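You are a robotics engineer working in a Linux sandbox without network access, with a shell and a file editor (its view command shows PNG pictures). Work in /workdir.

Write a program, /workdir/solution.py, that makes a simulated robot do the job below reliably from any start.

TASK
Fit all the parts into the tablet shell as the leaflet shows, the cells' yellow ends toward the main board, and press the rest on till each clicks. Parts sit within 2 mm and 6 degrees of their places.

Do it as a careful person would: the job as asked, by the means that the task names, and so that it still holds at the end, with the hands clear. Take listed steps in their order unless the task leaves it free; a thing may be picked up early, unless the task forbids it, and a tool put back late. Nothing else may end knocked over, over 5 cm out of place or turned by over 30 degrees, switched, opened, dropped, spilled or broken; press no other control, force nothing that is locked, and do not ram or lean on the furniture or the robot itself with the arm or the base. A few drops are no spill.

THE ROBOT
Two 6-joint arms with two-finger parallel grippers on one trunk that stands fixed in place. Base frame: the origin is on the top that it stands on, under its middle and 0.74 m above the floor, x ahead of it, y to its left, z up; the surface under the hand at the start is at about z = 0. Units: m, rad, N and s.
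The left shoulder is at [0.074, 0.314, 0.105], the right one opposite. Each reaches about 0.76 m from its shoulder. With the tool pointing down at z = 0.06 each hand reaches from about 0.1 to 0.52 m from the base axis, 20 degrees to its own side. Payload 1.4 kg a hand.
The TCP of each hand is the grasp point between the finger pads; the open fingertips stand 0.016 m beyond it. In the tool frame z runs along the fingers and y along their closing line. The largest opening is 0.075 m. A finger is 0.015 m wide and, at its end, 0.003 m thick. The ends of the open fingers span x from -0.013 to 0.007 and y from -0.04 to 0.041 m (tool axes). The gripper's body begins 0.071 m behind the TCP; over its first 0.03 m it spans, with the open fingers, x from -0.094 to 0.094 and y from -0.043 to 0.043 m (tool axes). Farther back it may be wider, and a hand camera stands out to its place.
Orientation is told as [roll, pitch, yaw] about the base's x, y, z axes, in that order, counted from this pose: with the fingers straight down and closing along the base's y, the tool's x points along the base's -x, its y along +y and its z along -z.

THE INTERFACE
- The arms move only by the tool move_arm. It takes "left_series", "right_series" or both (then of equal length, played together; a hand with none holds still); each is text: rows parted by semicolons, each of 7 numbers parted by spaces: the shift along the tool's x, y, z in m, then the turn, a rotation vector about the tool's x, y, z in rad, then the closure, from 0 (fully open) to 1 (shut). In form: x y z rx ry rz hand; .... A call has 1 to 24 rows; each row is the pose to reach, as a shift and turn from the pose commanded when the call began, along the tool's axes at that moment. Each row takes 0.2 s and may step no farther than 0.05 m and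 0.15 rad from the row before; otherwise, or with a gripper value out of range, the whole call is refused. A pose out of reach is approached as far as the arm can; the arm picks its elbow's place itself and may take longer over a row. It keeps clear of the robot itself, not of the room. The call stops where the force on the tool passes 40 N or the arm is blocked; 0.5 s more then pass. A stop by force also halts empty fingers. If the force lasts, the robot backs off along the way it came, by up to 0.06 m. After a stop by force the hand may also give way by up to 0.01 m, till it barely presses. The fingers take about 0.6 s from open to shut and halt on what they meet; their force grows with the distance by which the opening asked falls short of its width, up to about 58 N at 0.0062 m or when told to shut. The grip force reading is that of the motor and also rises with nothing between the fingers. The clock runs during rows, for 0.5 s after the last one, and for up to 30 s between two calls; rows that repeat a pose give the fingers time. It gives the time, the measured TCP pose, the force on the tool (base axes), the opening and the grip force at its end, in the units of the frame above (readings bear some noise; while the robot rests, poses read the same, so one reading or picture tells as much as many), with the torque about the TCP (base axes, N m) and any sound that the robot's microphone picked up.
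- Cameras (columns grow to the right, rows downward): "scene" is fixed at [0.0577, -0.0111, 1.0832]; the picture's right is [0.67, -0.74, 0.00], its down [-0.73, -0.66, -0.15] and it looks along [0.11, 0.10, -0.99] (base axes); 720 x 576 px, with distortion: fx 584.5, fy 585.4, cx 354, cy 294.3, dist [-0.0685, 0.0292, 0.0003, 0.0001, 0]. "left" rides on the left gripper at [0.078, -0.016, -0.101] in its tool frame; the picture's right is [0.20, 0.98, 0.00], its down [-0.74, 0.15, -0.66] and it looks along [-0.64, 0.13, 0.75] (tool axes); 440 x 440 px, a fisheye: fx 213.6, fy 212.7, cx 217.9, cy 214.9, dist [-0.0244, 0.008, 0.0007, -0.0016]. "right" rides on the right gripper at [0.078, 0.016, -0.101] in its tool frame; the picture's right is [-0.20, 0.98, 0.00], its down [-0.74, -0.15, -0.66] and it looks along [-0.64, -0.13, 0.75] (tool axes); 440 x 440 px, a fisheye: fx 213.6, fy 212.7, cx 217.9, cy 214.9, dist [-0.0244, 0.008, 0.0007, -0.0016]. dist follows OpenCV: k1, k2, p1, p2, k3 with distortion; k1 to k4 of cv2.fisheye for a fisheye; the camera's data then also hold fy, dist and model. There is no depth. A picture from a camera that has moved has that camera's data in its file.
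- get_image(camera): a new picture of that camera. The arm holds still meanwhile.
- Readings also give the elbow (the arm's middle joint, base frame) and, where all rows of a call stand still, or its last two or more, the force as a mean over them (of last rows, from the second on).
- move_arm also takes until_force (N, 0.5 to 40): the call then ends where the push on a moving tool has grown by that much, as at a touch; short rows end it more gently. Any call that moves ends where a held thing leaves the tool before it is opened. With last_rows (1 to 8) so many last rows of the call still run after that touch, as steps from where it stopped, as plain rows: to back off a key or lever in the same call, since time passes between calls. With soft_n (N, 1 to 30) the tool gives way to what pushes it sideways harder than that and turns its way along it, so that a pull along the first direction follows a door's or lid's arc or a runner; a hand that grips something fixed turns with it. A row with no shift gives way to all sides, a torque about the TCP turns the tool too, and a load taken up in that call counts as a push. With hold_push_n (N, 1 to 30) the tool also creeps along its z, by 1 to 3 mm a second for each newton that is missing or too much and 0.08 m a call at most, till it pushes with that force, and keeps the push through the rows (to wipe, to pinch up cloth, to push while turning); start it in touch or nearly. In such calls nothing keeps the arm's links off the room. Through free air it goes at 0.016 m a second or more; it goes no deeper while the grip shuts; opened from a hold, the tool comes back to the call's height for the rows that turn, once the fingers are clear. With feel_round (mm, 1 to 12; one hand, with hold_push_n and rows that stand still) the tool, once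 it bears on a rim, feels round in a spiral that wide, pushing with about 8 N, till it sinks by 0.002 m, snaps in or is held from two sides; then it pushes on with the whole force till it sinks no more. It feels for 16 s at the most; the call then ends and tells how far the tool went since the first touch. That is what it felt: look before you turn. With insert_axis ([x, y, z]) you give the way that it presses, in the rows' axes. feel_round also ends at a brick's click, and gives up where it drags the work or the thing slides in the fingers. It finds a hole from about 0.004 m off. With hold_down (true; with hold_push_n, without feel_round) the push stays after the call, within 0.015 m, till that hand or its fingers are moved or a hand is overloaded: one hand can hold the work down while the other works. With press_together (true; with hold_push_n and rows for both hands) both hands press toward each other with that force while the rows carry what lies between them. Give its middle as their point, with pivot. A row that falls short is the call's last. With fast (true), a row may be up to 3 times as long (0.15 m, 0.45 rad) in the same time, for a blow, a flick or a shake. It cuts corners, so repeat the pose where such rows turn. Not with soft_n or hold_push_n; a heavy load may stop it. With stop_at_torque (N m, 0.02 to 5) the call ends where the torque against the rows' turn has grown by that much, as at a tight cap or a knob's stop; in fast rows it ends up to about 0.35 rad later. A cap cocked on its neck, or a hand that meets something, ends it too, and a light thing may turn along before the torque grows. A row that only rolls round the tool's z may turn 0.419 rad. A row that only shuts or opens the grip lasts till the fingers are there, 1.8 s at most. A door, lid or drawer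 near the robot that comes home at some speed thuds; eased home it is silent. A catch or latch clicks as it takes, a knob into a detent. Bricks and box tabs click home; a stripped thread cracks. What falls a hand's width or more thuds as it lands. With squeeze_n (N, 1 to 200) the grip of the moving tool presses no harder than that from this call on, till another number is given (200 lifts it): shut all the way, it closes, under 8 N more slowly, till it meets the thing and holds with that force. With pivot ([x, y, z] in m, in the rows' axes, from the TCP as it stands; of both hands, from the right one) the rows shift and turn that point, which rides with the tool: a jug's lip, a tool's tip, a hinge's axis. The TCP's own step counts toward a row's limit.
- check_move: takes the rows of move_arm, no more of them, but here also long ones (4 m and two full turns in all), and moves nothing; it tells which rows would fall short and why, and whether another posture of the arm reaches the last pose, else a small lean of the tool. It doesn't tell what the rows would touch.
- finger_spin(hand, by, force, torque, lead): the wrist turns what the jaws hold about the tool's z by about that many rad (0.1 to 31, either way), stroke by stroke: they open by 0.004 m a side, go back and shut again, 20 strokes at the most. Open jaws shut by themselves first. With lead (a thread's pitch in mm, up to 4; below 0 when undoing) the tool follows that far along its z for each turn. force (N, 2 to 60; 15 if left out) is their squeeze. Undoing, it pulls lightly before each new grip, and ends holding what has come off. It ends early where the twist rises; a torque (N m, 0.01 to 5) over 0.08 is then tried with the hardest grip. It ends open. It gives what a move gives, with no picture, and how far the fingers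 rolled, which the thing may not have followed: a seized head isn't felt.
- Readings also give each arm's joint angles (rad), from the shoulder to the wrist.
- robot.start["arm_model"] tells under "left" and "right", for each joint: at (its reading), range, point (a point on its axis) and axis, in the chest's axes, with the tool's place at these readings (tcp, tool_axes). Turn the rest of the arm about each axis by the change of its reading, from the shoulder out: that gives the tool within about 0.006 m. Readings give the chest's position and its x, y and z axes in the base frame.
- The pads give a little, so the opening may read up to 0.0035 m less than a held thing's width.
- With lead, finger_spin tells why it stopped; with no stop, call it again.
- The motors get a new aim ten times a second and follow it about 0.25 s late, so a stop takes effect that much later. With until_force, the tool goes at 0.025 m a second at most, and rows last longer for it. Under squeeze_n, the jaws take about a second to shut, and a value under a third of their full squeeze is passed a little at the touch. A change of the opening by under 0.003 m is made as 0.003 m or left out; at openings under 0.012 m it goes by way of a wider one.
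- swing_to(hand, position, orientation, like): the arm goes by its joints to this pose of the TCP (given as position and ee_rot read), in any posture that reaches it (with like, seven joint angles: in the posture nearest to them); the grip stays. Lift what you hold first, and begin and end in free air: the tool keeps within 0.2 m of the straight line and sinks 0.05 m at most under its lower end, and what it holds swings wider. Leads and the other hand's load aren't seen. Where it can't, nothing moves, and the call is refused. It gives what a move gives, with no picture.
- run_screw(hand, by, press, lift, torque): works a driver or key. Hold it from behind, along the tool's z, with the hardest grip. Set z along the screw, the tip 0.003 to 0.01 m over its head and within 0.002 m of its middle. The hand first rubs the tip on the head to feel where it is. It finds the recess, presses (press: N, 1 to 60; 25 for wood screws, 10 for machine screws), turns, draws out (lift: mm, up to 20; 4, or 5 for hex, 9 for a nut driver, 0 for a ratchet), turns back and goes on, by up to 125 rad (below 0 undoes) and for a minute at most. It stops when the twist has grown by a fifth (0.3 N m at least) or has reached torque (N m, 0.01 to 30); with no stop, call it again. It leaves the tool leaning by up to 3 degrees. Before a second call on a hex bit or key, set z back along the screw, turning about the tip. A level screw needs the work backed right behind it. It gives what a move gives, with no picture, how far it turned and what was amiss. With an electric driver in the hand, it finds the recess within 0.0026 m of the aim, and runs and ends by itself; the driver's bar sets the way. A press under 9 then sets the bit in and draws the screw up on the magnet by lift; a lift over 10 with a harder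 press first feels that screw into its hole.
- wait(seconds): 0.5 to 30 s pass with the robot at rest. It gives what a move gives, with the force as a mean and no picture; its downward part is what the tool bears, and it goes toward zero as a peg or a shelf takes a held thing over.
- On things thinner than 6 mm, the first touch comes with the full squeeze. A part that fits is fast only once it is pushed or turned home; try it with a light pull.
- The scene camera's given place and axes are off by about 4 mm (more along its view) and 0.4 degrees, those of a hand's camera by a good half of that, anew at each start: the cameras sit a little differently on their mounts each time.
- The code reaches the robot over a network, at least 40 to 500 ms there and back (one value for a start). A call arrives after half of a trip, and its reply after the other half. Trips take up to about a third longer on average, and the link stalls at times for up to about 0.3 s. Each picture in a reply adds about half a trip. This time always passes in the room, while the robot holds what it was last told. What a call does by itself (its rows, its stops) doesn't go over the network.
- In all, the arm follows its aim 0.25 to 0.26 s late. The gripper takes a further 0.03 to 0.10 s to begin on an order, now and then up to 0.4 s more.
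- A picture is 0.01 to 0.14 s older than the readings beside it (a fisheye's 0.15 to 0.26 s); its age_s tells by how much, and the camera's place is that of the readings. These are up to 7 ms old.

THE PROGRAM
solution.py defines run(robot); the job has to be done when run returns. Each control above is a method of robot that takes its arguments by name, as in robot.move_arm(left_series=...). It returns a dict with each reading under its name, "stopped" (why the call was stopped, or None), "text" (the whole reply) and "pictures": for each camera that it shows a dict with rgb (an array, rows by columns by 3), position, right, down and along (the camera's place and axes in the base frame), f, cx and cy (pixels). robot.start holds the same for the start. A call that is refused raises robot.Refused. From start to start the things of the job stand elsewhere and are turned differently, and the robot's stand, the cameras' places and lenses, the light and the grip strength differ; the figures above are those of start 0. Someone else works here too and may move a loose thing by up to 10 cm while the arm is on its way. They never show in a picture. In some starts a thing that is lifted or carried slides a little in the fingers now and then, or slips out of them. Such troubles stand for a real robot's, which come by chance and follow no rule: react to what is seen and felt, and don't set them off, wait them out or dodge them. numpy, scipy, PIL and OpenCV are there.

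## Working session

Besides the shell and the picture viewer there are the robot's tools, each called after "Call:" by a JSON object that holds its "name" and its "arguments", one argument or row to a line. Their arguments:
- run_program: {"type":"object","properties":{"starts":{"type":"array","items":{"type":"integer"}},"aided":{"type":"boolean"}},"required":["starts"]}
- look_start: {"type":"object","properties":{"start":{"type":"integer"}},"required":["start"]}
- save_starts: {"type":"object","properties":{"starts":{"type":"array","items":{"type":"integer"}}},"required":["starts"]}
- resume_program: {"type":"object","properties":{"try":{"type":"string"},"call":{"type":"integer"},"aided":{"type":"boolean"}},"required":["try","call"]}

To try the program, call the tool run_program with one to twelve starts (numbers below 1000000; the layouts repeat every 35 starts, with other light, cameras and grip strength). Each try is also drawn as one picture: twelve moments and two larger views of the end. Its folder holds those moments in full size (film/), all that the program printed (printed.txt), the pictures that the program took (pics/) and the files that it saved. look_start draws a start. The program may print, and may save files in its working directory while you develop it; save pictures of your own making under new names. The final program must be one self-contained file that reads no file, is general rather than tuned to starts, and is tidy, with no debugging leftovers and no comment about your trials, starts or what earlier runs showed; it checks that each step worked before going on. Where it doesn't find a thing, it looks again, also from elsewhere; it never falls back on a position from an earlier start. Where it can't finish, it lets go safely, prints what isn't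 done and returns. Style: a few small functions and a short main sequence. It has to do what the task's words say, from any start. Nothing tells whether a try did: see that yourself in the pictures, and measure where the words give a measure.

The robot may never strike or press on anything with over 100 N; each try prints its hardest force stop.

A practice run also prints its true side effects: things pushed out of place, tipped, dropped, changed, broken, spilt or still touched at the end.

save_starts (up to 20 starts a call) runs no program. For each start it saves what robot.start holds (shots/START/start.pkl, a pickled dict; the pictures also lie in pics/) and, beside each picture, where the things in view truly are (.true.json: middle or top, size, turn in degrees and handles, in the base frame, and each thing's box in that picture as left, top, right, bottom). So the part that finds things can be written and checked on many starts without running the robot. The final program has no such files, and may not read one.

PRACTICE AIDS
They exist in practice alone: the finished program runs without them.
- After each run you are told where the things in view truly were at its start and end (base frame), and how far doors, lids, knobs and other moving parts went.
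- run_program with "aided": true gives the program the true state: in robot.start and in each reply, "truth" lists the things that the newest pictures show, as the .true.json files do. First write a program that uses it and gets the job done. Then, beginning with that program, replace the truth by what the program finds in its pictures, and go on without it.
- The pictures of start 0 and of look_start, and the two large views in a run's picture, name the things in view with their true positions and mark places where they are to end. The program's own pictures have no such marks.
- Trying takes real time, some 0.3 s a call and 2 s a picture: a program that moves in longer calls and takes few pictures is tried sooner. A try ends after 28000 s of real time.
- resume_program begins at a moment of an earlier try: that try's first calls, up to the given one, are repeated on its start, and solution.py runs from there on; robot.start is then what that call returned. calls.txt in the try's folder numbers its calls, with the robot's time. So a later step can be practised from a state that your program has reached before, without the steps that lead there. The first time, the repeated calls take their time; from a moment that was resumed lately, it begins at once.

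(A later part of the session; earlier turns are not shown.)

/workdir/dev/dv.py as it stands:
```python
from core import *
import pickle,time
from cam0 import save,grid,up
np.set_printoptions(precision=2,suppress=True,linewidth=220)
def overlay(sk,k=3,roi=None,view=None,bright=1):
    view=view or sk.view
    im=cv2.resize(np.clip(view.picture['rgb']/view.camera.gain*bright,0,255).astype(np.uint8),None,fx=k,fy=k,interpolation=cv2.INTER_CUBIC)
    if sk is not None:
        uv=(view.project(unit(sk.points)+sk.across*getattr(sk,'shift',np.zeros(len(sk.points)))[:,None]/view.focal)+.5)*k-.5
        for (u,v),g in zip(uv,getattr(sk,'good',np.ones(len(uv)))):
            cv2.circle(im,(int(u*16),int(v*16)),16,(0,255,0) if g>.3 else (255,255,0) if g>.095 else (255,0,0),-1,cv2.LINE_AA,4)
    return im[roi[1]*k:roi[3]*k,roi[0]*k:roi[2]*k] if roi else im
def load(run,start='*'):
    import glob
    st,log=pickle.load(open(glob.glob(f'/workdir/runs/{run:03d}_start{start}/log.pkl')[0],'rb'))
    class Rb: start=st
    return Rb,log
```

```bash
cd /workdir && cat src/p5*.py src/p6*.py
```

```text
# ---------------------------------------------------------------- arms

DOWN = np.diag([-1., 1, -1, 1])
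TIP = flat(0, 0, .017)
OPEN = .075
JOINTS = [0, 1, 3, 4, 5, 6]
SLOP = np.array([2.5, 2.5, 2.5, 12, 12, 12])
CRUISE = .06
SQUEEZE = 18
MARGIN = .07


def camera_pose(picture):
    axes = np.transpose([picture['right'], picture['down'], picture['along']])
    return frame(picture['position'], Rotation.from_matrix(axes).as_matrix())


class Linkage(Body):
    """The tool where the joint readings put it once their unknown offsets are added."""

    def __init__(self, world, model, chest):
        super().__init__(world, None, np.eye(4), [60] * 6)
        axes, points = unit(np.array(model['axis'])[JOINTS]), np.array(model['point'])[JOINTS] + chest
        self.rest, self.limits = np.array(model['at'])[JOINTS], np.array(model['range'])[JOINTS].T
        self.limits[0, 2] = max(self.limits[0, 2], .25)
        self.tcp = frame(np.add(model['tcp'], chest), Rotation.from_matrix(np.transpose(model['tool_axes'])).as_matrix()) @ TIP
        self.screws = np.zeros((6, 4, 4))
        self.screws[:, :3, :3] = np.cross(np.eye(3), axes[:, None])
        self.screws[:, :3, 3] = np.cross(points, axes)
        self.base, self.sense = points[0], np.sign(axes[0, 2])
        self.angles, self.offsets = self.rest, np.zeros(6)

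    def nudge(self, step):
        self.offsets = self.offsets + step
        self.local, self.basis = self.forward(self.angles + self.offsets)

    def forward(self, angles):
        """Tool poses and Jacobians (tool axes) for any number of postures."""
        turn = (angles - self.rest)[..., None, None]
        links = np.eye(4) + np.sin(turn) * self.screws + (1 - np.cos(turn)) * (self.screws @ self.screws)
        pose, columns = np.broadcast_to(self.tcp, links.shape[:-3] + (4, 4)), []
        for k in reversed(range(6)):
            columns.insert(0, (inv(pose) @ self.screws[k] @ pose)[..., [0, 1, 2, 2, 0, 1], [3, 3, 3, 1, 2, 0]])
            pose = links[..., k, :, :] @ pose
        return pose, np.stack(columns, -1)

    def inverse(self, goals, angles=None):
        """Joint readings that bring the fingertips to any number of poses, and what they miss them by.

        Where a joint meets its limit, the orientation gives way and not the position."""
        if angles is None:
            wrist = (goals @ [-.044, 0, -.187, 1])[..., :3] - self.base
            swing = np.arctan2(wrist[..., 1], wrist[..., 0])
            roll = (swing - np.arctan2(-goals[..., 0, 1], goals[..., 1, 1]) + np.pi) % (2 * np.pi) - np.pi
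            angles = np.stack(np.broadcast_arrays(self.sense * swing, .4, 1.6, 1.1, np.pi / 2, self.sense * roll), -1)
        low, high, weight = self.limits[0] + MARGIN, self.limits[1] - MARGIN, np.repeat([1, .03], 3)
        for _ in range(25):
            angles = np.clip(angles, low, high)
            pose, jacobian = self.forward(angles + self.offsets)
            miss, free = twist(inv(pose) @ goals), True
            for _ in range(2):
                back = np.swapaxes(jacobian * weight[:, None] * free, -1, -2)
                normal = back @ np.swapaxes(back, -1, -2) + 1e-6 * np.eye(6)
                step = np.linalg.solve(normal, back @ (miss * weight)[..., None])[..., 0]
                free = np.where(step > 0, angles < high, angles > low)[..., None, :]
            if abs(step).max() < 1e-5:
                break
            angles = angles + step / np.maximum(1, abs(step).max(-1, keepdims=True) / .4)
        return np.clip(angles, low, high), miss


class Arm:
    def __init__(self, robot, world, side):
        self.robot, self.world, self.side = robot, world, side
        start = robot.start
        self.links = Linkage(world, start['arm_model'][side], np.array(start['chest position']))
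        self.tool = Body(world, self.links, np.eye(4), SLOP)
        self.fingers = [Body(world, self.tool, np.eye(4), [0] * 6, finger_shape(s)) for s in (-1, 1)]
        self.sounds, self.barred, self.parked = [], [], False
        self.read(start)
        self.aim, self.opening = self.links.angles, self.width
        self.lag = np.array([[-3, -12, -5, -3, -4, -4.5], [3, 10, 6, 3, 4, 4.5]]) * MM
        self.camera = Camera(world, self.tool, inv(self.reading) @ camera_pose(start['pictures'][side]), [2.5] * 3 + [5] * 3)

    def read(self, reply):
        """Take over a reply's readings; the farther the arm went, the less is known of its play."""
        links, value = self.links, lambda name: np.array(reply[f'{self.side}_{name}'])
        self.reading = frame(value('position'), Rotation.from_euler('xyz', value('ee_rot')).as_matrix()) @ DOWN @ TIP
        before, angles = links.angles, value('joint angles')[JOINTS]
        pose, jacobian = links.forward(angles)
        links.angles = angles + np.linalg.lstsq(jacobian, twist(inv(pose) @ self.reading), .01)[0] / 2
        links.nudge(0)
        keep, cov = min(.95, np.exp(-norm(links.angles - before))), self.world.cov
        cov[self.tool.slot] *= keep
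        cov[:, self.tool.slot] *= keep
        self.tool.local = untwist(keep * twist(self.tool.local))
        self.tool.loosen(np.sqrt(1 - keep ** 2) * SLOP)
        self.width, self.force = float(value('grip_width')), value('contact_force')
        for finger, side in zip(self.fingers, (-1, 1)):
            finger.put(self.tool, flat(y=side * self.width / 2), [0, .2, 0, 0, 0, 0])
        for line in re.findall('heard: (.*)', reply['text']):
            self.sounds += re.findall(r'\w+', line)

    def posture(self, goals):
        """Joint readings at which the tool truly has these poses."""
        return self.links.inverse(goals @ inv(self.tool.local))[0]

    def series(self, steps):
        closure = np.clip(1 - self.opening / OPEN, 0, 1)
        return {self.side + '_series': ';'.join(' '.join(f'{value:.6f}' for value in (*step, closure)) for step in steps)}

    def steps(self, postures):
        """The rows that lead from the present aim through these postures."""
        return twist(TIP @ inv(self.links.forward(self.aim)[0]) @ self.links.forward(np.array(postures))[0] @ inv(TIP))

    def send(self, steps, **options):
        """Play rows, each a shift and turn of the TCP; false if the call was stopped or fell short."""
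        reply = self.robot.move_arm(**self.series(steps), **options)
        self.read(reply)
        self.parked = False
        return not reply['stopped'] and not re.search('out of reach|leant on', reply['text'])

    def play(self, postures):
        for k in range(0, len(postures), 24):
            steps, self.aim = self.steps(postures[k:k + 24]), postures[k:k + 24][-1]
            if not self.send(steps):
                self.sync()
                return False
        return True

    def path(self, start, end, rows):
        """Postures from start to end, eased at both ends, within the size of a row."""
        while True:
            share = np.linspace(0, 1, rows + 1)[:, None]
            postures = start + (end - start) * (share - .5 * np.sin(2 * np.pi * share) / (2 * np.pi))
            poses = self.links.forward(postures)[0] @ inv(TIP)
            steps = twist(inv(poses[:-1]) @ poses[1:])
            sizes = np.c_[norm(steps[:, :3], axis=1) / .048, norm(steps[:, 3:], axis=1) / .145, abs(np.diff(postures, axis=0)) / .16]
            excess = sizes.max()
            if excess <= 1:
                return list(postures[1:])
            rows = max(rows + 1, int(rows * excess))

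    def drive(self, targets, rows=1):
        """Move through these postures; the last aim lies beyond its own by what friction holds back."""
        travel = targets[-1] - ([self.links.angles] + targets)[-2]
        way, joints = np.sign(travel) * (abs(travel) > .001), np.arange(6)
        side = (way > 0).astype(int)
        lead = np.where(way == 0, self.lag.mean(0), self.lag[side, joints])
        postures = [self.aim]
        for target in targets[:-1] + [targets[-1] + lead]:
            postures += self.path(postures[-1], target, rows)
        done = self.play(postures[1:])
        if done and abs(self.links.angles - self.aim).max() > .035:
            note('   late', self.links.angles - self.aim)  # dev
            done = self.play([self.aim] * 3)
        if done and self.tool.pose()[2, 3] > .002:
            left = targets[-1] - self.links.angles
            gain = np.where(left * way > .8 * abs(travel), .8, .4)
            self.lag[side, joints] += gain * np.clip(left, -.006, .006) * (way != 0)
        return done

    def go(self, goal, rows=2):
        return self.drive([self.posture(goal)], rows)

    def route(self, goal):
        """Postures that rise, cross the table without swinging wide, and come down to a pose."""
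        start, base = self.tool.pose(), self.links.base[:2]
        if norm(twist(inv(start) @ goal) / [.03, .03, .1, .5, .5, .5]) < 1:
            return [self.posture(goal)]
        ends = np.array([raised(pose, max(0, CRUISE - pose[2, 3])) for pose in (start, goal)])
        first, last = self.posture(ends)
        share = np.linspace(0, 1, 2 + int(abs(last - first)[[0, 1]].max() / .35))[:, None]
        postures = first + (last - first) * share
        poses = self.links.forward(postures + self.links.offsets)[0]
        chord = poses[0, :3, 3] + (poses[-1, :3, 3] - poses[0, :3, 3]) * share
        out = poses[:, :2, 3] - base
        radius = np.minimum(norm(out, axis=1), np.maximum(.2, norm(chord[:, :2] - base, axis=1)))
        poses[:, :3, 3] = np.c_[base + unit(out) * radius[:, None], chord[:, 2]]
        return [*self.links.inverse(poses, postures)[0]] + [self.posture(goal)] * int(goal[2, 3] < CRUISE)

    def travel(self, goal):
        return self.drive(self.route(goal))

    def admits(self, goal):
        """Ask the robot whether it would bring the tool to a pose; what it won't is avoided from then on."""
        postures = [self.aim] + self.route(goal)
        postures = np.concatenate([np.linspace(a, b, 2 + int(abs(b - a).max() / .5))[1:] for a, b in zip(postures, postures[1:])])[-24:]
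        text = self.robot.check_move(**self.series(self.steps(postures)))['text']
        if re.search(rf'\b{len(postures)} \(row', text):
            self.barred.append(postures[-1])
            return False
        return True

    def grip(self, opening, squeeze=SQUEEZE):
        self.opening = opening
        return self.send(np.zeros((2, 6)), squeeze_n=squeeze)

    def pinch(self):
        """Shut the fingers while they press on the ground, so that they bite on a thin part; then lift."""
        self.send(np.zeros((8, 6)), hold_push_n=22)
        self.opening = 0
        self.send(np.zeros((6, 6)), hold_push_n=22, squeeze_n=45)
        self.ease()

    def push(self, way, force):
        """Press along a direction with the fingertips."""
        return self.send(np.zeros((8, 6)), hold_push_n=force, insert_axis=(way @ self.tool.pose()[:3, :3]).tolist())

    def ease(self):
        """Take the pressure off and come clear."""
        height = self.reading[2, 3]
        for _ in range(8):
            self.send([[*self.tool.pose()[2, :3] * rise, 0, 0, 0] for rise in (.015, .03, .045)])
            if self.reading[2, 3] > height + .012:
                break
        self.sync()

    def sync(self):
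        """Command an absolute pose, so that the commanded pose is known again."""
        self.aim = self.links.angles
        pose = self.links.forward(self.aim)[0] @ inv(TIP) @ DOWN
        try:
            self.read(self.robot.swing_to(hand=self.side, position=pose[:3, 3].tolist(),
                                          orientation=Rotation.from_matrix(pose[:3, :3]).as_euler('xyz').tolist()))
        except self.robot.Refused as refusal:
            note('sync refused', refusal)  # dev
            pass

    def rest(self):
        self.read(self.robot.wait(seconds=.5))

    def view(self):
        time.sleep(.2)
        return View(self.robot.get_image(camera=self.side)['pictures'][self.side], self.camera)




# ---------------------------------------------------------------- what lies where

class Unfinished(Exception):
    pass


class Thing(Body):
    def __init__(self, world, name):
        super().__init__(world, None, np.eye(4), [0] * 6, SHAPES[name])
        self.name, self.found, self.seat, self.failed, self.decoys = name, False, None, [], []
        self.corners = np.concatenate([solid.corners for solid in self.solids])
        self.radius = norm(self.corners[:, :2], axis=1).max()
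        self.faint = .15 if name in SHINY else .3
        self.basis = np.diag([1, 1, 1, 1, 1, name != 'motor'])

    def place(self):
        return self.pose()[:3, 3]


def headroom(points, things, margin=0):
    """How far each point can sink till it meets the table or one of the things."""
    room = points[..., 2].copy()
    for thing in things:
        pose = thing.pose()
        near = norm(points[..., :2] - pose[:2, 3], axis=-1) < thing.radius + margin
        for solid in thing.solids if near.any() else []:
            normals = solid.normals @ pose[:3, :3].T
            gap = (points[near] - pose[:3, 3]) @ normals.T - solid.offsets - margin * (abs(normals[:, 2]) < .7)
            up = normals[:, 2] >= 0
            meets = gap / (normals[:, 2] + np.where(up, 1e-6, -1e-6))
            enter, leave = meets[:, up].max(1), meets[:, ~up].min(1)
            room[near] = np.minimum(room[near], np.where(enter <= leave, enter, np.inf))
    return room


class Bench:
    """The arms, the shell, the trays and the parts, and the ways to find and follow them."""

    def __init__(self, robot):
        self.robot, self.world = robot, World()
        self.arms = [Arm(robot, self.world, side) for side in ('left', 'right')]
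        self.camera = Camera(self.world, None, camera_pose(robot.start['pictures']['scene']), [4, 4, 6, 7, 7, 7])
        self.shell, self.trays = Thing(self.world, 'shell'), [Thing(self.world, name) for name in STANDS]
        self.parts = []
        for tray in self.trays:
            for name, x, y, yaw in STANDS[tray.name]:
                self.parts.append(Thing(self.world, name))
                if name not in ('cell', 'board'):
                    self.parts[-1].put(tray, flat(x * MM, y * MM, .012, np.radians(yaw)), [.4, .4, .1, 2, 2, 10])

    def known(self, but=None):
        return [thing for thing in [self.shell, *self.trays, *self.parts] if thing.found and thing is not but]

    def around(self, view):
        """The known things that are near enough to count in a picture, and the fingers."""
        eye = view.camera.pose()[:3, 3]
        things = [thing for thing in self.known() if norm(thing.place()[:2] - eye[:2]) < thing.radius + 1.3 * eye[2]]
        return things + sum([arm.fingers for arm in self.arms if arm.camera is view.camera], [])

    def track(self, view, but, rough):
        """Fit the known things to a picture; gives the shell or tray that fills most of it if that doesn't match."""
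        things, saved = self.around(view), self.world.save()
        wanted = [thing for thing in things if thing is not but]
        for attempt in range(3):
            sketch = fit(self.world, view, things, wanted, rough + attempt)
            marks = [(*sketch.support(stand), stand) for stand in [self.shell, *self.trays]] if sketch else [(0, 0, None)]
            share, points, stand = max(marks, key=lambda mark: mark[1])
            record('track', view, sketch, stand and stand.name, share, points)  # dev
            if share > .4 or points < 80 and (share > .25 or attempt == 2 or points < 30):
                view.known = sketch
                return None
            self.world.restore(saved)
        return stand

    def orient(self, view, but=None, rough=1):
        """Place a picture among the known things, searching for one that is not where it should be."""
        stand = self.track(view, but, rough)
        if stand:
            before = self.world.save()
            if not self.find(stand, view, stand.place(), .14):
                return False
            pose, moved = stand.seen_from(view.camera), self.world.save()
            self.world.restore(before)
            if not self.world.tie(stand, view.camera, pose, [3, 3, 3, 15, 15, 15]):
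                note('   moved', stand.name)  # dev
                self.world.restore(moved)
            stand = self.track(view, but, 1)
        return not stand

    def match(self, view, thing, rough):
        """Fit one thing, with what it carries, to a picture.

        Tells how well it is seen, at how many points, and how much that counts where it wasn't known to lie."""
        things = self.around(view)
        things += [thing] * (thing not in things)
        wanted = [other for other in things if other is thing or other.parent is thing]
        sketch = fit(self.world, view, things, wanted, rough)
        share, points = sketch.support(*wanted) if sketch else (0, 0)
        (likeness, visible), weight = sketch.likeness(thing) if points else (0, 0), 1
        if points and thing in self.parts:
            weight = min(1, .25 + visible) ** 2 * (sketch.novelty(thing, view.known) if view.known else 1)
        record('match', view, sketch, thing.name, share, points, likeness, weight, *thing.place()[:2] * 1e3)  # dev
        return share * likeness, points, weight

    def look(self, arm, part, slack=None, rough=0):
        """Follow the hand and a part in a new picture; tells how well the part is seen, below 0 if nothing fits.

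        A part that matches clearly better within the slack around its place is taken to have moved."""
        view = arm.view()
        if not self.orient(view, part, rough):
            arm.rest()
            return -1
        before = self.world.save()
        score, points, _ = self.match(view, part, 0)
        best, bar = self.world.save(), score + 2 / np.sqrt(points + 40)
        for _ in range(2):
            if slack and bar < .85:
                self.world.restore(before)
                part.loosen(slack)
                other = self.match(view, part, 2)[0]
                if other > bar:
                    note('   shifted', twist(inv(before[1][self.world.bodies.index(part)]['local']) @ part.local) * 1e3)  # dev
                    score, bar, best = other, other, self.world.save()
        self.world.restore(best)
        return score

    def lay(self, thing, pose, eye):
        """Suppose a thing at a level pose, slid along the line of sight till it rests on what is known."""
        thing.found = True
        if thing not in self.parts:
            thing.put(None, pose, [15, 15, .5, 3, 3, 80])
            for part in self.parts:
                part.found |= part.parent is thing
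            return
        footprint = thing.corners.max(0) * list(itertools.product(np.linspace(-.8, .8, 5), np.linspace(-.8, .8, 5), [0]))
        guess = pose[:3, 3].copy()
        for _ in range(2):
            points = apply(pose, footprint)
            height = np.percentile(points[:, 2] - headroom(points, self.known(thing)), 70)
            pose = frame(guess + (eye - guess) * (height - guess[2]) / (eye[2] - guess[2]), pose[:3, :3])
        thing.put(None, pose, [6, 6, 3, 90, 90, 100])

    def allowed(self, thing, place):
        """False for places off the table, on the leaflet or taken by a like part."""
        if not self.shell.found:
            return .1 < place[0] < .5
        x, y, _ = apply(inv(self.shell.pose()), place)
        twins = [other for other in self.known(thing) if other.name == thing.name]
        left, far = (-.58, .3 if x < -.24 else .17) if thing.name in ('cell', 'board', *STANDS) else (-.42, .15)
        return (-.36 < y < far and left < x < .52
                and all(norm(twin.place()[:2] - place[:2]) > .8 * twin.corners.max(0)[:2].min() for twin in twins))

    def find(self, thing, view, centre, reach):
        """Search a picture for a thing within reach of a place; one that looks the same turned keeps its heading."""
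        eye, saved, best = view.camera.pose()[:3, 3], self.world.save(), (FOUND, None)
        if thing in self.parts:
            pitch, span = max(eye[2] / view.focal, thing.radius / 18), np.pi / SYMMETRY.get(thing.name, 1)
            guesses = search(view, thing.solids, centre, reach, pitch, .012, heading(thing.pose()) + np.array([-span, span]))
        else:
            load = [solid.moved(part.local) for part in self.parts if part.parent is thing for solid in part.solids]
            pitch = .007 if thing is self.shell else .004
            guesses = search(view, thing.solids + load, centre, reach, pitch, 0, (-2.5, -.6))
        guesses = [pose for _, pose in guesses if self.allowed(thing, pose[:3, 3])]
        for pose in guesses[:6] if thing in self.parts else guesses[:2] * 3:
            self.lay(thing, pose, eye)
            score, _, weight = self.match(view, thing, 2)
            score *= weight * .6 ** sum(norm(decoy - thing.place()) < thing.radius for decoy in thing.decoys)
            if score > best[0]:
                best = score, self.world.save()
            self.world.restore(saved)
        if best[1]:
            self.world.restore(best[1])
            note('found', thing.name, 'score %.2f' % best[0], thing.place() * 1e3, np.degrees(heading(thing.pose())))  # dev
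        return bool(best[1])

    def park(self, arm):
        """Fold an arm up, turned away from the shell."""
        base = arm.links.base
        gap = np.sign(base[1]) * (base[1] - self.shell.place()[1]) if self.shell.found else 1
        swing = np.sign(base[1]) * np.clip((.32 - gap) / .18, 0, .7)
        if not arm.parked:
            arm.parked = arm.travel(flat(*base[:2], .14, swing) @ flat(.18) @ DOWN)

    def use(self, arm):
        self.park(self.arms[1 - self.arms.index(arm)])
        return arm

    def overlook(self, place, roll, close):
        """A picture of a place from above, by the nearer hand."""
        if self.shell.found:
            x, y, _ = apply(inv(self.shell.pose()), [*place, 0])
            place = apply(self.shell.pose(), [np.clip(x, -.38 if close else -1, .33), min(y, .05 if close else 1), 0])
        place = np.array([max(place[0], .17 if abs(place[1]) < .2 else .06), max(place[1], -1 if self.shell.found else -.3)])
        arm = self.use(min(self.arms, key=lambda arm: norm(place - arm.links.base[:2])))
        out = place - arm.links.base[:2]
        spot = arm.links.base[:2] + unit(out) * np.clip(norm(out) + .04, .18, .44 if close else .34)
        arm.opening = OPEN
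        arm.travel(flat(*spot, .07 if close else .13, np.arctan2(out[1], out[0]) + roll) @ DOWN)
        return arm.view()

    def scene(self):
        return View(self.robot.get_image(camera='scene')['pictures']['scene'], self.camera)

    def views(self, place, rounds):
        """Pictures around a place, round by round, each with the distance from the place to search."""
        shifts = np.array([(0, 0), (0, 1), (0, -1), (-1, .6), (-1, -.6), (0, 2), (-1, 1.6), (-1, -1.6)])
        for reach, roll in rounds:
            for k, shift in enumerate(shifts[:8 if reach > .3 else 5]):
                yield self.overlook(place[:2] + shift * min(reach / 2, .22), roll, reach < .2), reach
                if k % 3 == 2 and reach > .3:
                    yield self.scene(), reach

    def seek(self, things, place, rounds):
        """Look around till all these things are found, and any tray that turns out to have moved."""
        for view, reach in self.views(place, rounds):
            eye = view.camera.pose()[:3, 3]
            area = min((place, reach), (eye, 1.3 * eye[2]), key=lambda area: area[1])
            if self.orient(view):
                for thing in things:
                    if not thing.found:
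                        self.find(thing, view, *area)
            if all(thing.found for thing in things):
                return
        raise Unfinished('not found: ' + ', '.join(thing.name for thing in things if not thing.found))

    def survey(self):
        for arm in self.arms:
            arm.sync()
            fit(self.world, arm.view(), arm.fingers, arm.fingers)
        self.seek([self.shell], np.array([.28, -.2]), EVERYWHERE)
        self.orient(self.scene())
        note('scene', self.shell.place() * 1e3, np.degrees(heading(self.shell.pose())))  # dev
        self.seek(self.trays + [part for part in self.parts if not part.parent], self.shell.place(), EVERYWHERE)


FOUND = .5
SHINY = 'large', 'small', 'motor', 'longcan', 'shortcan'
EVERYWHERE = [(.7, 0), (.7, 1.5), (.7, -1.5)]
NEARBY = [(.11, 0), (.14, 1.5), (.22, -1.5)]
```

```bash
cd /workdir && cat src/p7*.py src/p8*.py; cat lg.py ed.py
```

```text
# ---------------------------------------------------------------- choosing a grip

HULL = np.array([(.076, 0, -.14, 1), (-.01, .064, -.09, 1), (-.01, -.064, -.09, 1), (-.056, 0, -.13, 1)])
BULK = np.array([.015, .03, .03, .06])
GAP, EDGE = .0035, .005


def strain(bench, arm, poses):
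    """Cost of bringing the tool to each pose and just above it: infinite out of reach, high near obstacles."""
    links, both = arm.links, np.array([poses, raised(poses, .015)])
    angles, miss = links.inverse(both)
    reached = ((norm(miss[..., :3], axis=-1) < MM) & (norm(miss[..., 3:], axis=-1) < .01)).all(0)
    spare = np.minimum(angles - links.limits[0], links.limits[1] - angles).min((0, -1))
    hull = np.swapaxes(poses @ HULL.T, -1, -2)[..., :3]
    x, y, z = np.moveaxis(apply(inv(bench.shell.pose()), hull), -1, 0)
    overlap = [.085 - norm(hull[..., :2] - links.base[:2], axis=-1), .08 - norm(hull[..., :2] - (-.04, 0), axis=-1),
               np.minimum(y - .18 - .25 * z, .26 - abs(x - .04)), np.minimum(y - .16 - .6 * z, -.4 - x), x - .5, .02 - z]
    crowded = np.maximum(0, (np.max(overlap, 0) + BULK).max(-1))
    for posture in arm.barred:
        reached &= norm((angles[0] - posture) / [.1, .1, .1, .1, .1, .3], axis=-1) > 1
    return np.where(reached, 12 * np.maximum(0, .2 - spare) + 150 * crowded, np.inf)


def finger_room(poses, widths, gap, things):
    """How far the tool can sink from each pose, with the fingers anywhere from widths apart to gap wider a side."""
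    rings = [(x, y, 0) for x in (-.0053, -.0018, .0018, .0053) for y in np.linspace(0, gap + .0028, 3)]
    rings += [(x, y, z) for x, z in ((-.0085, -.004), (-.012, -.008), (-.017, -.013)) for y in (.001, gap + .0035)]
    points = np.array(rings) + np.multiply.outer(widths, [0, .5, 0])[..., None, :]
    points = np.concatenate([points, points * [1, -1, 1]], -2)
    points = points @ np.swapaxes(poses[..., :3, :3], -1, -2) + poses[..., None, :3, 3]
    return headroom(points, things, .0007).min(-1)


def grips(bench, part):
    """Ways to take a part as it lies: tool poses in its axes, widths and costs."""
    *widths, side = np.array(GRIPPED[part.name]) * MM
    extent, poses, across, costs = part.corners.max(0), [], [], []
    for quarter, shift, lean, roll in itertools.product(range(4), (0, -.4, .4), np.arange(-5, 4) / 10, (0, -.15, .15)):
        length, width = extent[quarter % 2], widths[1 - quarter % 2]
        if width and (length > .02 or not shift) and (lean < -.25 or not roll):
            poses.append(flat(yaw=quarter * np.pi / 2) @ frame((shift * length, 0, 0), (roll, lean, 0)) @ DOWN)
            across.append(width)
            tried = part.failed.count((quarter, shift, lean > .15))
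            costs.append((4 * abs(lean) + 12 * lean ** 2 + 25 * abs(roll) + 3 * abs(shift) + 10 * width + 1.5 * tried,
                          quarter, shift, lean > .15))
    poses, across, costs = np.array(poses), np.array(across), np.array(costs)
    dip = .0053 * abs(poses[:, 2, 0])
    room = finger_room(part.pose() @ poses, across, GAP, bench.known(part)) + max(0, -part.place()[2])
    poses[:, 2, 3] = np.maximum(side - .0045 + dip / 2, np.where(side + dip + room > .003, .0007, -.001) - room)
    bite = side + dip - np.maximum(poses[:, 2, 3], -room)
    return poses, across, costs[:, 0] + np.maximum(0, .003 - bite) * 700 + 8 * (bite < .0005), costs[:, 1:]


def release_height(bench, part, target, poses, widths):
    """How high above a target the part is let go, so that the fingers stay clear."""
    return np.maximum(.0033, .0012 - finger_room(target @ poses, widths, .002, bench.known(part)))


def pressing(bench, point):
    """The arm and the turn of its tool for pressing on a point with the lower edge of the fingertips."""
    ways = list(itertools.product(np.arange(16) * np.pi / 8, (-.12, -.25, -.4, -.55, .12, .25)))
    poses = np.array([flat(*point, yaw) @ frame(turn=(0, lean, 0)) @ DOWN @ flat(np.sign(lean) * EDGE) for yaw, lean in ways])
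    while True:
        costs = [strain(bench, arm, poses) + np.array([5 * abs(lean) + (lean > 0) for _, lean in ways]) + 3 * arm.parked
                 + norm(twist(inv(arm.tool.pose()) @ poses)[:, 3:], axis=1) for arm in bench.arms]
        a, k = np.unravel_index(np.argmin(costs), np.shape(costs))
        if costs[a][k] == np.inf:
            raise Unfinished('a seat is out of reach')
        if bench.use(bench.arms[a]).admits(poses[k]):
            return bench.arms[a], flat(*-point) @ poses[k]


def free_seats(bench, part):
    seats = [flat(*np.array(seat) * MM) for seat in SEATS[part.name]]
    taken = [other.seat for other in bench.parts if other.seat is not None and other is not part]
    return [seat for seat in seats if not any(np.allclose(seat, other) for other in taken)]


def resting_spots(bench, part):
    """Free places on the table in front of the shell, in the shell's axes."""
    shell = bench.shell.pose()
    spots = [flat(x, -.097 - part.radius, 0, yaw) for x in np.arange(-2, 3) * .06 for yaw in np.arange(8) * np.pi / 4]
    ring = np.array(list(itertools.product(np.linspace(-1, 1, 9), np.linspace(-1, 1, 9), [0]))) * (part.corners.max(0) + .012)
    points = np.array([apply(shell @ spot, ring) for spot in spots])
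    free = (headroom(points, bench.known(part)) > points[..., 2] - MM).all(1)
    for x, y, _ in [(0, 0, 0)] + [arm.links.base for arm in bench.arms]:
        free &= (norm(points[..., :2] - (x, y), axis=-1) > (.11 if y else .06)).all(1)
    return [spot for spot, ok in zip(spots, free) if ok]


def cheapest(bench, part):
    """The cheapest way to a part's seat: cost, arm, grip, its width, and the seat or a spot to regrip at."""
    poses, widths, costs, marks = grips(bench, part)
    shell, seats, options = bench.shell.pose(), free_seats(bench, part), []
    picks = {arm: costs + strain(bench, arm, part.pose() @ poses) + .2 * arm.parked for arm in bench.arms}

    def offer(targets, extras):
        for arm, pick in picks.items():
            best = np.argsort(pick)[:min(np.isfinite(pick).sum(), 1500 // len(targets))]
            if len(best):
                total = pick[best] + strain(bench, arm, shell @ np.array(targets)[:, None] @ poses[best])
                for target, extra, row in zip(targets, extras, total):
                    row = row + 300 * release_height(bench, part, shell @ target, poses[best], widths[best])
                    k = best[row.argmin()]
                    options.append((row.min() + extra, arm, poses[k], widths[k], tuple(marks[k]), target))

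    offer(seats, [0] * len(seats))
    spots = resting_spots(bench, part) if min([option[0] for option in options] + [9]) > 4.5 else []
    if spots and part.name in ('cell', 'board', 'charger', 'speaker', 'large', 'small', 'motor'):
        plain = poses[(marks[:, 1] == 0) & (poses[:, 2, 2] < -.99)]
        onward = [strain(bench, arm, shell @ np.array(spots)[:, None] @ plain)
                  + strain(bench, arm, shell @ np.array(seats)[:, None] @ plain).min(0) for arm in bench.arms]
        offer(spots, 3 + np.min(onward, (0, 2)))
    return min(options, key=lambda option: option[0], default=(np.inf,))


def plan(bench, part):
    """The cheapest way to a part's seat that the robot agrees to."""
    while True:
        cost, *way = cheapest(bench, part)
        if cost == np.inf:
            raise Unfinished(f'{part.name} is out of reach')
        arm, grip, _, mark, target = way
        note('  plan %.1f' % cost, arm.side, twist(grip @ DOWN), mark, target[:3, 3] * 1e3)  # dev
        if bench.use(arm).admits(part.pose() @ grip) and arm.admits(bench.shell.pose() @ target @ grip):
            return way


# ---------------------------------------------------------------- the job

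NUDGED, SLID = [3, 3, 1.5, 60, 60, 100], [3, 3, 2, 120, 120, 40]


def close_in(bench, arm, part, goal, point, tolerance, tries):
    """Move and look till a point on the tool is where the goal wants it; false if the arm is stopped, lost or far off."""
    for attempt in range(tries + 4):
        if not arm.go(goal()):
            return False
        part.loosen([.15, .15, .1, 3, 3, 3])
        seen = bench.look(arm, part, SLID if part.parent is arm.tool else None)
        miss = twist(inv(goal() @ point()) @ arm.tool.pose() @ point()) / MM
        note('   miss', miss, '%.2f' % seen)  # dev
        if 0 <= seen < part.faint / 4 and part.parent is not arm.tool:
            return False
        if seen >= 0 and (abs(miss) < np.array(tolerance) * (1 + attempt / 10 + (attempt >= tries) / 2)).all():
            return True
    return False


def pick(bench, arm, part, grip, width):
    """Take a part and lift it; false unless it is in the fingers."""
    above = lambda height: lambda: raised(part.pose() @ grip, height)
    arm.grip(min(OPEN, width + 2 * GAP + .001))
    if not (close_in(bench, arm, part, above(.011), lambda: np.eye(4), [1.3, 1.3, 3, 40, 40, 40], 4)
            and close_in(bench, arm, part, above(0), lambda: np.eye(4), [2, 1.5, 1.3, 60, 60, 40], 2)):
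        return False
    held = inv(grip)
    held[[0, 2], 3] = part.seen_from(arm.tool)[[0, 2], 3]
    if GRIPPED[part.name][2] < 2.5 and finger_room(arm.tool.pose(), width, 0, bench.known(part)) < .001 and part.place()[2] < .008:
        arm.pinch()
    else:
        arm.grip(0)
        if abs(arm.width - width) > .003:
            return False
        arm.go(raised(arm.tool.pose(), .035), 4)
    note('   closed', arm.width, twist(grip @ held)[:3] * 1e3, 'plan z %.1f' % (grip[2, 3] * 1e3), arm.force)  # dev
    if abs(arm.width - width) < .003:
        part.put(arm.tool, held, [.6, .6, .5, 25, 25, 12])
    return part.parent is arm.tool


def place(bench, arm, part, width, target):
    """Carry the held part to just over a pose in the shell's axes."""
    shell = bench.shell
    above = lambda height: lambda: raised(shell.pose() @ target @ inv(part.local), height)
    if not arm.travel(above(.03)()) or arm.width < width - .003:
        return False
    seen = bench.look(arm, part, SLID, 1)
    height = release_height(bench, part, shell.pose() @ target, inv(part.local), width)
    note('   in hand', twist(DOWN @ part.local) * 1e3, 'release', height, '%.2f' % seen)  # dev
    slack = 3 if not target[2, 3] else .35 if part.name == 'cell' else .5
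    return (close_in(bench, arm, part, above(height + .005), lambda: part.local, [2, 2, 3, 60, 60, 60], 2) and
            close_in(bench, arm, part, above(height), lambda: part.local, [slack, slack, 1.2, 40, 40, slack / part.radius], 10))


def release(bench, arm, part, width, target):
    """Let the part down on its target, or else suppose it under the hand, and see where it lies."""
    pose = part.seen_from(bench.shell)
    note('   drop', target is not None and offset(bench, part, target))  # dev
    if target is None:
        bench.lay(part, flat(*part.place(), heading(part.pose())), part.place() + [0, 0, 1])
    else:
        part.put(bench.shell, flat(*pose[:2, 3], target[2, 3] + MM, heading(pose)), [1, 1, 1, 25, 25, 25])
    arm.grip(min(OPEN, width + .004))
    arm.go(raised(arm.tool.pose(), .022))
    return bench.look(arm, part, NUDGED, 1) > part.faint or target is not None


def offset(bench, part, seat):
    return twist(inv(bench.shell.pose() @ seat) @ part.pose()) / MM


def press(bench, part, spot):
    """Press a spot of a part with the shut fingertips, ever harder, till it clicks."""
    point = lambda: apply(part.pose(), [*np.array(spot) * MM, .01])
    arm, turn = pressing(bench, point() - [0, 0, .007])

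    def above():
        pose = flat(*point()) @ turn
        return raised(pose, .003 - finger_room(pose, 0, 0, bench.known()))

    arm.opening = 0
    arm.travel(raised(above(), .012))
    arm.grip(0)
    bench.look(arm, part, rough=1)
    heard = len(arm.sounds)
    if close_in(bench, arm, part, above, lambda: np.eye(4), [1, 1, 2, 90, 90, 90], 5):
        for force in (13, 22, 30, 30):
            going = arm.push(np.array([0, 0, -1]), force)
            note('   press', spot, force, arm.force, arm.sounds[heard:])  # dev
            if not going or 'snap' in arm.sounds[heard:]:
                break
        arm.ease()
    return 'snap' in arm.sounds[heard:]


def approach(bench, part):
    """Bring a hand over a part and choose a grip on it as it is seen from there; None if it is not there."""
    for _ in range(4):
        way = arm, grip, width, _, _ = plan(bench, part)
        before, arm.opening = part.pose(), min(OPEN, width + .02)
        arm.travel(raised(before @ grip, .045))
        part.loosen([1, 1, .2, 10, 10, 25])
        if bench.look(arm, part, [8, 8, 2, 80, 80, 150], 1) < part.faint:
            return None
        if norm(twist(inv(before) @ part.pose()) / [.006, .006, .002, .06, .06, .1]) < 1.5:
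            break
    return way


def carry(bench, part):
    """Take a part to its seat or a place to regrip it; false if it is then not seen."""
    way = approach(bench, part)
    if not way:
        part.decoys.append(part.place())
        return False
    arm, grip, width, mark, target = way
    part.last = part.place()
    if not pick(bench, arm, part, grip, width):
        part.failed.append(mark)
        arm.grip(min(OPEN, width + 2 * GAP))
        arm.go(raised(arm.tool.pose(), .03))
        part.loosen([2, 2, .5, 30, 30, 60])
        return True
    placed = any(place(bench, arm, part, width, target) for _ in range(3) if arm.width > width - .003)
    part.last = part.place()
    return release(bench, arm, part, width, target if placed else None)


def fasten(bench, part):
    """If a part lies in a seat, press it home unless it is a cell; true if it is then fitted."""
    seat = min(free_seats(bench, part), key=lambda seat: norm(offset(bench, part, seat)[:2]))
    off = offset(bench, part, seat)
    if norm(off[:2]) > 2.5 or abs(off[5]) > 150:
        return False
    note('   laid', off)  # dev
    if part.name == 'cell':
        home = (abs(off) < [.9, .9, 1.2, 20, 20, 25]).all()
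    else:
        home = any(press(bench, part, spot) for spot in PRESS.get(part.name, [(0, 0)] * 2))
    if home:
        part.seat = seat
        part.put(bench.shell, seat, [.3, .3, .2, 3, 3, 8])
        bench.look(next(arm for arm in bench.arms if not arm.parked), part, rough=1)
        note('   DONE', part.name, offset(bench, part, seat))  # dev
    return home


def fit_in(bench, part):
    """Get one part into a seat, however often it has to be found and taken again."""
    part.last = part.place()
    for attempt in range(15):
        note('PART', part.name, attempt)  # dev
        if not carry(bench, part):
            part.found = False
            bench.seek([part], part.last, NEARBY + EVERYWHERE * (part.name in ('cell', 'board')))
        if fasten(bench, part):
            return
    raise Unfinished(f'{part.name} does not stay in its seat')


LEAFLET = ['board', 'charger', 'cell', 'motor', 'large', 'small', 'speaker', 'longcan', 'shortcan', 'longrib', 'shortrib',
           'spreader']


def assemble(bench):
    for name in LEAFLET:
        for part in sorted((part for part in bench.parts if part.name == name), key=lambda part: -part.place()[2]):
            fit_in(bench, part)


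def run(robot):
    bench = Bench(robot)
    try:
        bench.survey()
        assemble(bench)
    except Unfinished as trouble:
        print('Not done:', trouble)
    for arm in bench.arms:
        bench.park(arm)
import sys,re,glob
# lg.py RUN START [from call] [to call] [v]
f=glob.glob('/workdir/runs/%03d_start%s/log.txt'%(int(sys.argv[1]),sys.argv[2]))[0]
a,b=(int(sys.argv[3]),int(sys.argv[4])) if len(sys.argv)>4 else (0,99999); v='v' in sys.argv
n=0; out=''; pend=''
for l in open(f):
    w=l.split()
    if not w: continue
    if w[0]=='.':
        if w[1]=='track': pend+='|T%s'%w[3][1:] if w[3]!='0.00' else ''
        else: pend+='|%s %s*%s'%(w[2][:3],w[3].lstrip('0'),w[5].lstrip('0'))+('' if w[6]=='1.00' else '*'+w[6].lstrip('0'))
        continue
    if w[0].isdigit(): n=int(w[0]); l=w[0]+' '+' '.join(w[2:])
    l=re.sub(r'np\.float64','',l); l=re.sub(r'(\d\.\d)\d+(?=[ \]])',r'\1',l) if 'closed' not in l and 'release' not in l else re.sub(r'(\d\.\d{4})\d+',r'\1',l); l=l.replace('[ ','[').replace(' ]',']')
    if a<=n<=b: print((l[:260]+('  '+pend[-70:] if v else '')).rstrip())
    pend=''
G='/workdir/src/p1_geometry.py'; S='/workdir/src/p2_shapes.py'; W='/workdir/src/p3_belief.py'; V='/workdir/src/p4_vision.py'; F='/workdir/src/p4b_search.py'
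A='/workdir/src/p5_arm.py'; B='/workdir/src/p6_bench.py'; P='/workdir/src/p7_plan.py'; J='/workdir/src/p8_job.py'
def sub(p,a,b,n=1):
    s=open(p).read(); assert a in s,(p,a); open(p,'w').write(s.replace(a,b,n))
def between(p,a,b,new):
    s=open(p).read(); i=s.index(a); j=s.index(b,i) if b else len(s); open(p,'w').write(s[:i]+new+s[j:])
```

```bash
cd /workdir && python3 lg.py 22 71 | grep -v miss | cut -c1-170 | tail -120; cat dev/rl.py dev/ov.py
```

```text
53 DONE board [-0.0 0.1 -0.0 -0.1 -0.8 -3.9]
53 PART charger 0
53 plan 2.5 right [0. 0. -0. 0. 0. 3.1] ((2.0), (0.0), (0.0)) [0. -67. 18.]
65 closed 0.0155 [1.39 -0. -1.14] plan z -3.0 [0.7 0. -0.6]
68 in hand [-0.53 -0.36 2.41 -31.74 -2.84 3138.67] release 0.0073 0.38
78 drop [-0.1 0.1 6.8 -0.0 0.6 1.3]
81 laid [-0.1 0.0 0.5 -0.4 4.2 1.9]
88 press (-9, 0) 13 [0.2 0.5 10.6] []
89 press (-9, 0) 22 [-2.2 -0.6 19.5] []
90 press (-9, 0) 30 [-3.8 -2.6 27.5] ['snap']
94 DONE charger [-0.0 0.0 -0.0 0.0 -0.0 3.1]
94 PART cell 0
94 plan 1.7 left [0. 0. 0. 0. 0. 1.5] ((1.0), (0.0), (0.0)) [-40. -14. 18.]
106 closed 0.0545 [-0. -0.02 0.65] plan z 0.3 [-1.2 -0.2 -2.1]
107 ! move_arm ['stopped in row 9 (left hand): the held thing left the tool; the commanded pose is now the measured one']
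108 drop False
113 found cell score 0.6 [300.7 360.3 5.2] -78.80108783896573
113 PART cell 1
113 plan 1.6 left [0. 0. 0. 0. 0. 0.] ((0.0), (0.0), (0.0)) [-40. -14. 18.]
128 closed 0.0653 [0.31 0. 0.72] plan z 0.3 [-0.3 -0.1 -1.3]
130 in hand [0.15 -0.04 -0.14 26.67 -39.67 -12.58] release 0.0033 0.61
134 drop [0.2 0.0 3.2 5.3 -3.5 -0.0]
137 laid [-0.0 -0.1 0.3 -1.0 0.4 -4.3]
138 DONE cell [0.0 -0.1 0.0 0.0 -0.0 -3.3]
138 PART cell 0
138 plan 1.5 left [0. 0. 0. 0. 0. 1.5] ((1.0), (0.0), (0.0)) [40. -14. 18.]
149 closed 0.0541 [-0. -0.12 -0.76] plan z 0.3 [-0.5 -0.1 -1.5]
152 in hand [-0.03 0.12 -0.97 5.31 1.53 -1572.53] release 0.0033 0.70
164 drop [0.2 -0.2 3.7 0.6 0.2 1.1]
167 laid [0.2 -0.4 0.5 -0.3 1.0 5.0]
168 DONE cell [0.1 -0.1 0.0 0.9 -0.0 2.9]
168 PART longcan 0
168 plan 2.1 right [0. 0. -0. 0.1 -0. 3.1] ((2.0), (0.0), (0.0)) [-24. 54. 22.]
180 closed 0.0155 [0.35 -0. 1.01] plan z -2.2 [0. -0.5 -1.]
182 in hand [0.17 0.2 3.24 169.64 -12.54 3134.25] release 0.0050 0.36
198 drop [0.2 -0.3 3.6 1.8 -2.4 -2.0]
201 laid [0.0 -0.0 0.8 -0.6 -8.3 3.6]
210 press (0, 0) 13 [1. 0.8 10.2] []
211 press (0, 0) 22 [-1. -0.1 18.5] ['snap']
215 DONE longcan [-0.1 0.0 0. -0.0 -0.3 -1.5]
215 PART shortcan 0
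215 plan 1.4 right [0. 0. -0. 0. 0. 3.1] ((2.0), (0.0), (0.0)) [22. 54. 22.]
230 closed 0.0155 [-0.12 0. -0.29] plan z -2.5 [0.7 -0.5 -0.6]
232 in hand [0.09 0.13 2.01 33.79 -10.45 3139.88] release 0.0033 0.39
238 drop [0.1 0.3 3.6 -0.7 -2.6 -3.8]
241 laid [-0.2 0.6 0.8 -0.8 -8.3 14.6]
250 press (0, 0) 13 [0.6 1.6 10.9] ['snap']
253 DONE shortcan [0.0 -0.1 -0.0 -0. -0.3 0.1]
253 PART longrib 0
253 plan 1.1 right [0. 0. -0. 0. 0. 1.5] ((1.0), (0.0), (0.0)) [0. -13.3 23.]
266 closed 0.0092 [-0. -0.4 0.46] plan z -3.5 [0.7 0.5 -1.4]
268 in hand [-0.5 -0.01 3.81 5.21 -5.91 -1570.56] release 0.0033 0.53
278 drop [0.4 -0.3 3.1 -1.0 -0.4 0.4]
281 laid [1.9 -1.3 1.1 5.8 -3.1 -15.4]
299 PART longrib 1
299 plan 4.7 left [0. 0.0 -0. -0.0 0.0 1.5] ((1.0), (0.4), (0.0)) [0. -13.3 23.]
304 shifted [2.8 27.3 -0.7 41.7 63.6 17.9]
304 plan 3.4 left [0. 0.0 -0. 0. 0. 1.5] ((1.0), (0.4), (0.0)) [0. -13.3 23.]
316 late [-0. -0.0 -0.0 -0.0 -0.0 -0.0]
319 late [-0. -0.0 -0.0 -0.0 -0.0 -0.0]
322 late [-0. -0.0 -0.0 -0.0 -0.0 -0.0]
325 late [-0. -0.0 -0.0 -0.0 -0.0 -0.0]
328 late [0. -0.0 -0.0 -0.0 -0.0 -0.]
331 late [0.0 -0.0 -0.0 -0.0 0.0 0.0]
335 late [0. 0.0 0.0 -0.0 0. 0.]
336 PART longrib 2
336 plan 9.1 left [0. 0.0 0. 0.3 -0.3 1.5] ((1.0), (0.4), (0.0)) [0. -13.3 23.]
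344 late [-0. 0.0 0. -0.0 -0.0 0.]
347 late [-0. 0.0 0. -0.0 -0.0 0.0]
352 late [-0. 0.0 -0. -0.0 -0.0 -0.]
355 late [0. -0.0 0.0 -0.0 -0. -0.0]
358 late [0.0 -0.0 0. -0.0 0.0 -0.0]
361 late [0.0 -0.0 -0.0 -0.0 0.0 -0.0]
364 late [0.0 -0.0 -0.0 -0.0 0.0 -0.0]
367 late [0.0 -0.0 -0.0 -0.0 0.0 -0.0]
370 late [0.0 -0.0 -0.0 -0.0 0.0 -0.0]
374 late [0. 0.0 -0. -0.0 0. 0.]
375 PART longrib 3
375 plan 16.3 right [0. 0. 0.0 0. 0. 1.5] ((1.0), (0.0), (0.0)) [0. -13.3 23.]
392 PART longrib 4
392 plan 17.8 right [0. 0. 0.0 0. 0. 1.5] ((1.0), (0.0), (0.0)) [0. -13.3 23.]
412 PART longrib 5
412 plan 18.0 right [0. 0.0 0. 0. 0. 1.5] ((1.0), (0.4), (0.0)) [0. -13.3 23.]
430 PART longrib 6
430 plan 18.3 right [-0. -0.0 0.0 0. 0. 1.5] ((1.0), (-0.4), (0.0)) [0. -13.3 23.]
450 PART longrib 7
450 plan 19.5 right [0. 0. 0.0 0. 0. 1.5] ((1.0), (0.0), (0.0)) [0. -13.3 23.]
472 PART longrib 8
472 plan 19.8 right [0. 0.0 0. 0. 0. 1.5] ((1.0), (0.4), (0.0)) [0. -13.3 23.]
490 PART longrib 9
490 plan 20.1 right [-0. -0.0 0.0 0. 0. 1.5] ((1.0), (-0.4), (0.0)) [0. -13.3 23.]
516 PART longrib 10
516 plan 20.9 right [-0. -0.0 0.0 -0.1 0.1 1.5] ((1.0), (-0.4), (1.0)) [0. -13.3 23.]
528 late [-0.0 -0.0 -0.0 0.0 -0.0 -0.]
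531 late [-0. -0.0 -0.0 0.0 -0.0 0.0]
534 late [-0.0 -0.0 -0.0 0. -0.0 0.0]
537 late [-0.0 -0.0 0. 0.0 -0.0 0.0]
543 PART longrib 11
543 plan 21.4 right [0. 0. 0.0 0. 0. 1.5] ((1.0), (0.0), (0.0)) [0. -13.3 23.]
565 late [-0.0 -0.0 -0.0 -0. -0.0 0.0]
568 late [-0.0 -0.0 -0. -0. -0.0 0.0]
573 PART longrib 12
573 plan 21.5 right [0. 0.0 0. 0. 0. 1.5] ((1.0), (0.4), (0.0)) [0. -13.3 23.]
587 late [-0.0 -0.0 0. -0.0 -0.0 0.0]
590 late [-0.0 -0.0 -0.0 -0.0 -0.0 0.0]
593 late [-0. -0.0 -0.0 -0.0 -0.0 0.0]
596 late [-0.0 -0.0 -0.0 -0.0 -0.0 0.0]
600 PART longrib 13
600 plan 21.8 right [-0. -0.0 0.0 0. 0. 1.5] ((1.0), (-0.4), (0.0)) [0. -13.3 23.]
620 late [-0.0 -0.0 -0.0 0.0 -0.0 0.]
623 late [-0.0 -0.0 -0.0 0.0 -0.0 0.0]
626 late [-0.0 -0.0 -0.0 0.0 -0.0 0.0]
631 PART longrib 14
631 plan 22.7 right [-0. -0.0 0.0 -0.1 0.1 1.5] ((1.0), (-0.4), (1.0)) [0. -13.3 23.]
647 late [-0.0 -0.0 -0.0 0.0 -0.0 0.0]
650 late [-0.0 -0.0 -0.0 0.0 -0.0 0.0]
653 late [-0.0 -0.0 -0.0 0.0 -0.0 0.0]
656 late [-0.0 -0.0 -0.0 0.0 -0.0 0.0]
659 late [-0.0 -0.0 -0.0 0.0 -0.0 0.0]
664 END cpu 66.339852586
from dv import *
import core,glob,json
core.note=print; core.record=lambda *a:0
class Run:
    def __init__(s,run,start):
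        s.dir=glob.glob(f'/workdir/runs/{run:03d}_start{start}')[0]; s.calls,s.fits=pickle.load(open(s.dir+'/log.pkl','rb'))
        s.by={}
        for f in s.fits: s.by[f[1].get('call',0)]=f
    def rgb(s,call):
        if not hasattr(s,'files'): s.files=dict(zip([i+1 for i,c in enumerate(s.calls) if c[0]=='get_image'],sorted(glob.glob(s.dir+'/pics/*.png'),key=lambda f:int(f.split('/')[-1].split('_')[0]))[3:]))
        return cv2.imread(s.files[call])[...,::-1].copy()
    def truth(s,call): return s.calls[call-1][2].get('truth')
    def case(s,call,shapes=None,f=None):
        """world with camera fixed and each body free at its logged pose"""
        what,pic,gain,cam,name,a,bodies=f or s.by[call]; w=World(); C=Camera(w,None,cam,[0]*6); C.gain=gain; B=[]; k=-1
        for n,slot,pose,parent,local in bodies:
            b=Body(w,None,pose,[0]*6,finger_shape(k) if n=='finger' else (shapes or SHAPES)[n]); b.name=b.kind=n; b.was=parent; b.id=slot; B.append(b)
            if n=='finger': k=1
        return w,View({**pic,'rgb':s.rgb(call)},C),B,name
def wire(v,B,wanted,k=4,pad=14,bright=1,draw=True,size=None):
    sk=Sketch(v,B); sk.trace(wanted); sk.compare(2,.25); sk.pull(np.zeros(len(sk.points)),.5)
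    uv=v.project(np.concatenate([apply(inv(v.camera.pose())@b.pose(),np.concatenate([s.corners for s in b.solids])) for b in wanted]))
    lo=np.maximum(0,uv.min(0)-pad).astype(int); hi=np.minimum(np.array(v.free.shape[::-1]),uv.max(0)+pad).astype(int)
    if size: k=max(1,int(size/max(hi-lo)))
    return overlay(sk if draw else None,k,(*lo,*hi),v,bright)
from rl import *
import sys
# ov.py RUN START calls [name] [size] [raw]
R=Run(int(sys.argv[1]),sys.argv[2]); ims=[]; size=int(sys.argv[5]) if len(sys.argv)>5 else 400
for c in eval(sys.argv[3]):
    c=max(k for k in R.by if k<=c); w,v,B,name=R.case(c); name=sys.argv[4] if len(sys.argv)>4 and sys.argv[4]!='-' else name
    T=[b for b in B if b.name==name]; eye=v.camera.pose(); T=[min(T,key=lambda b:norm(b.pose()[:3,3]-apply(eye,[0,.03,.12])))]
    for d in ((0,1) if 'raw' in sys.argv else (1,)): ims.append(wire(v,B,T,size=size,draw=d))
save('a',grid(ims,min(len(ims),max(1,1300//size))))
```

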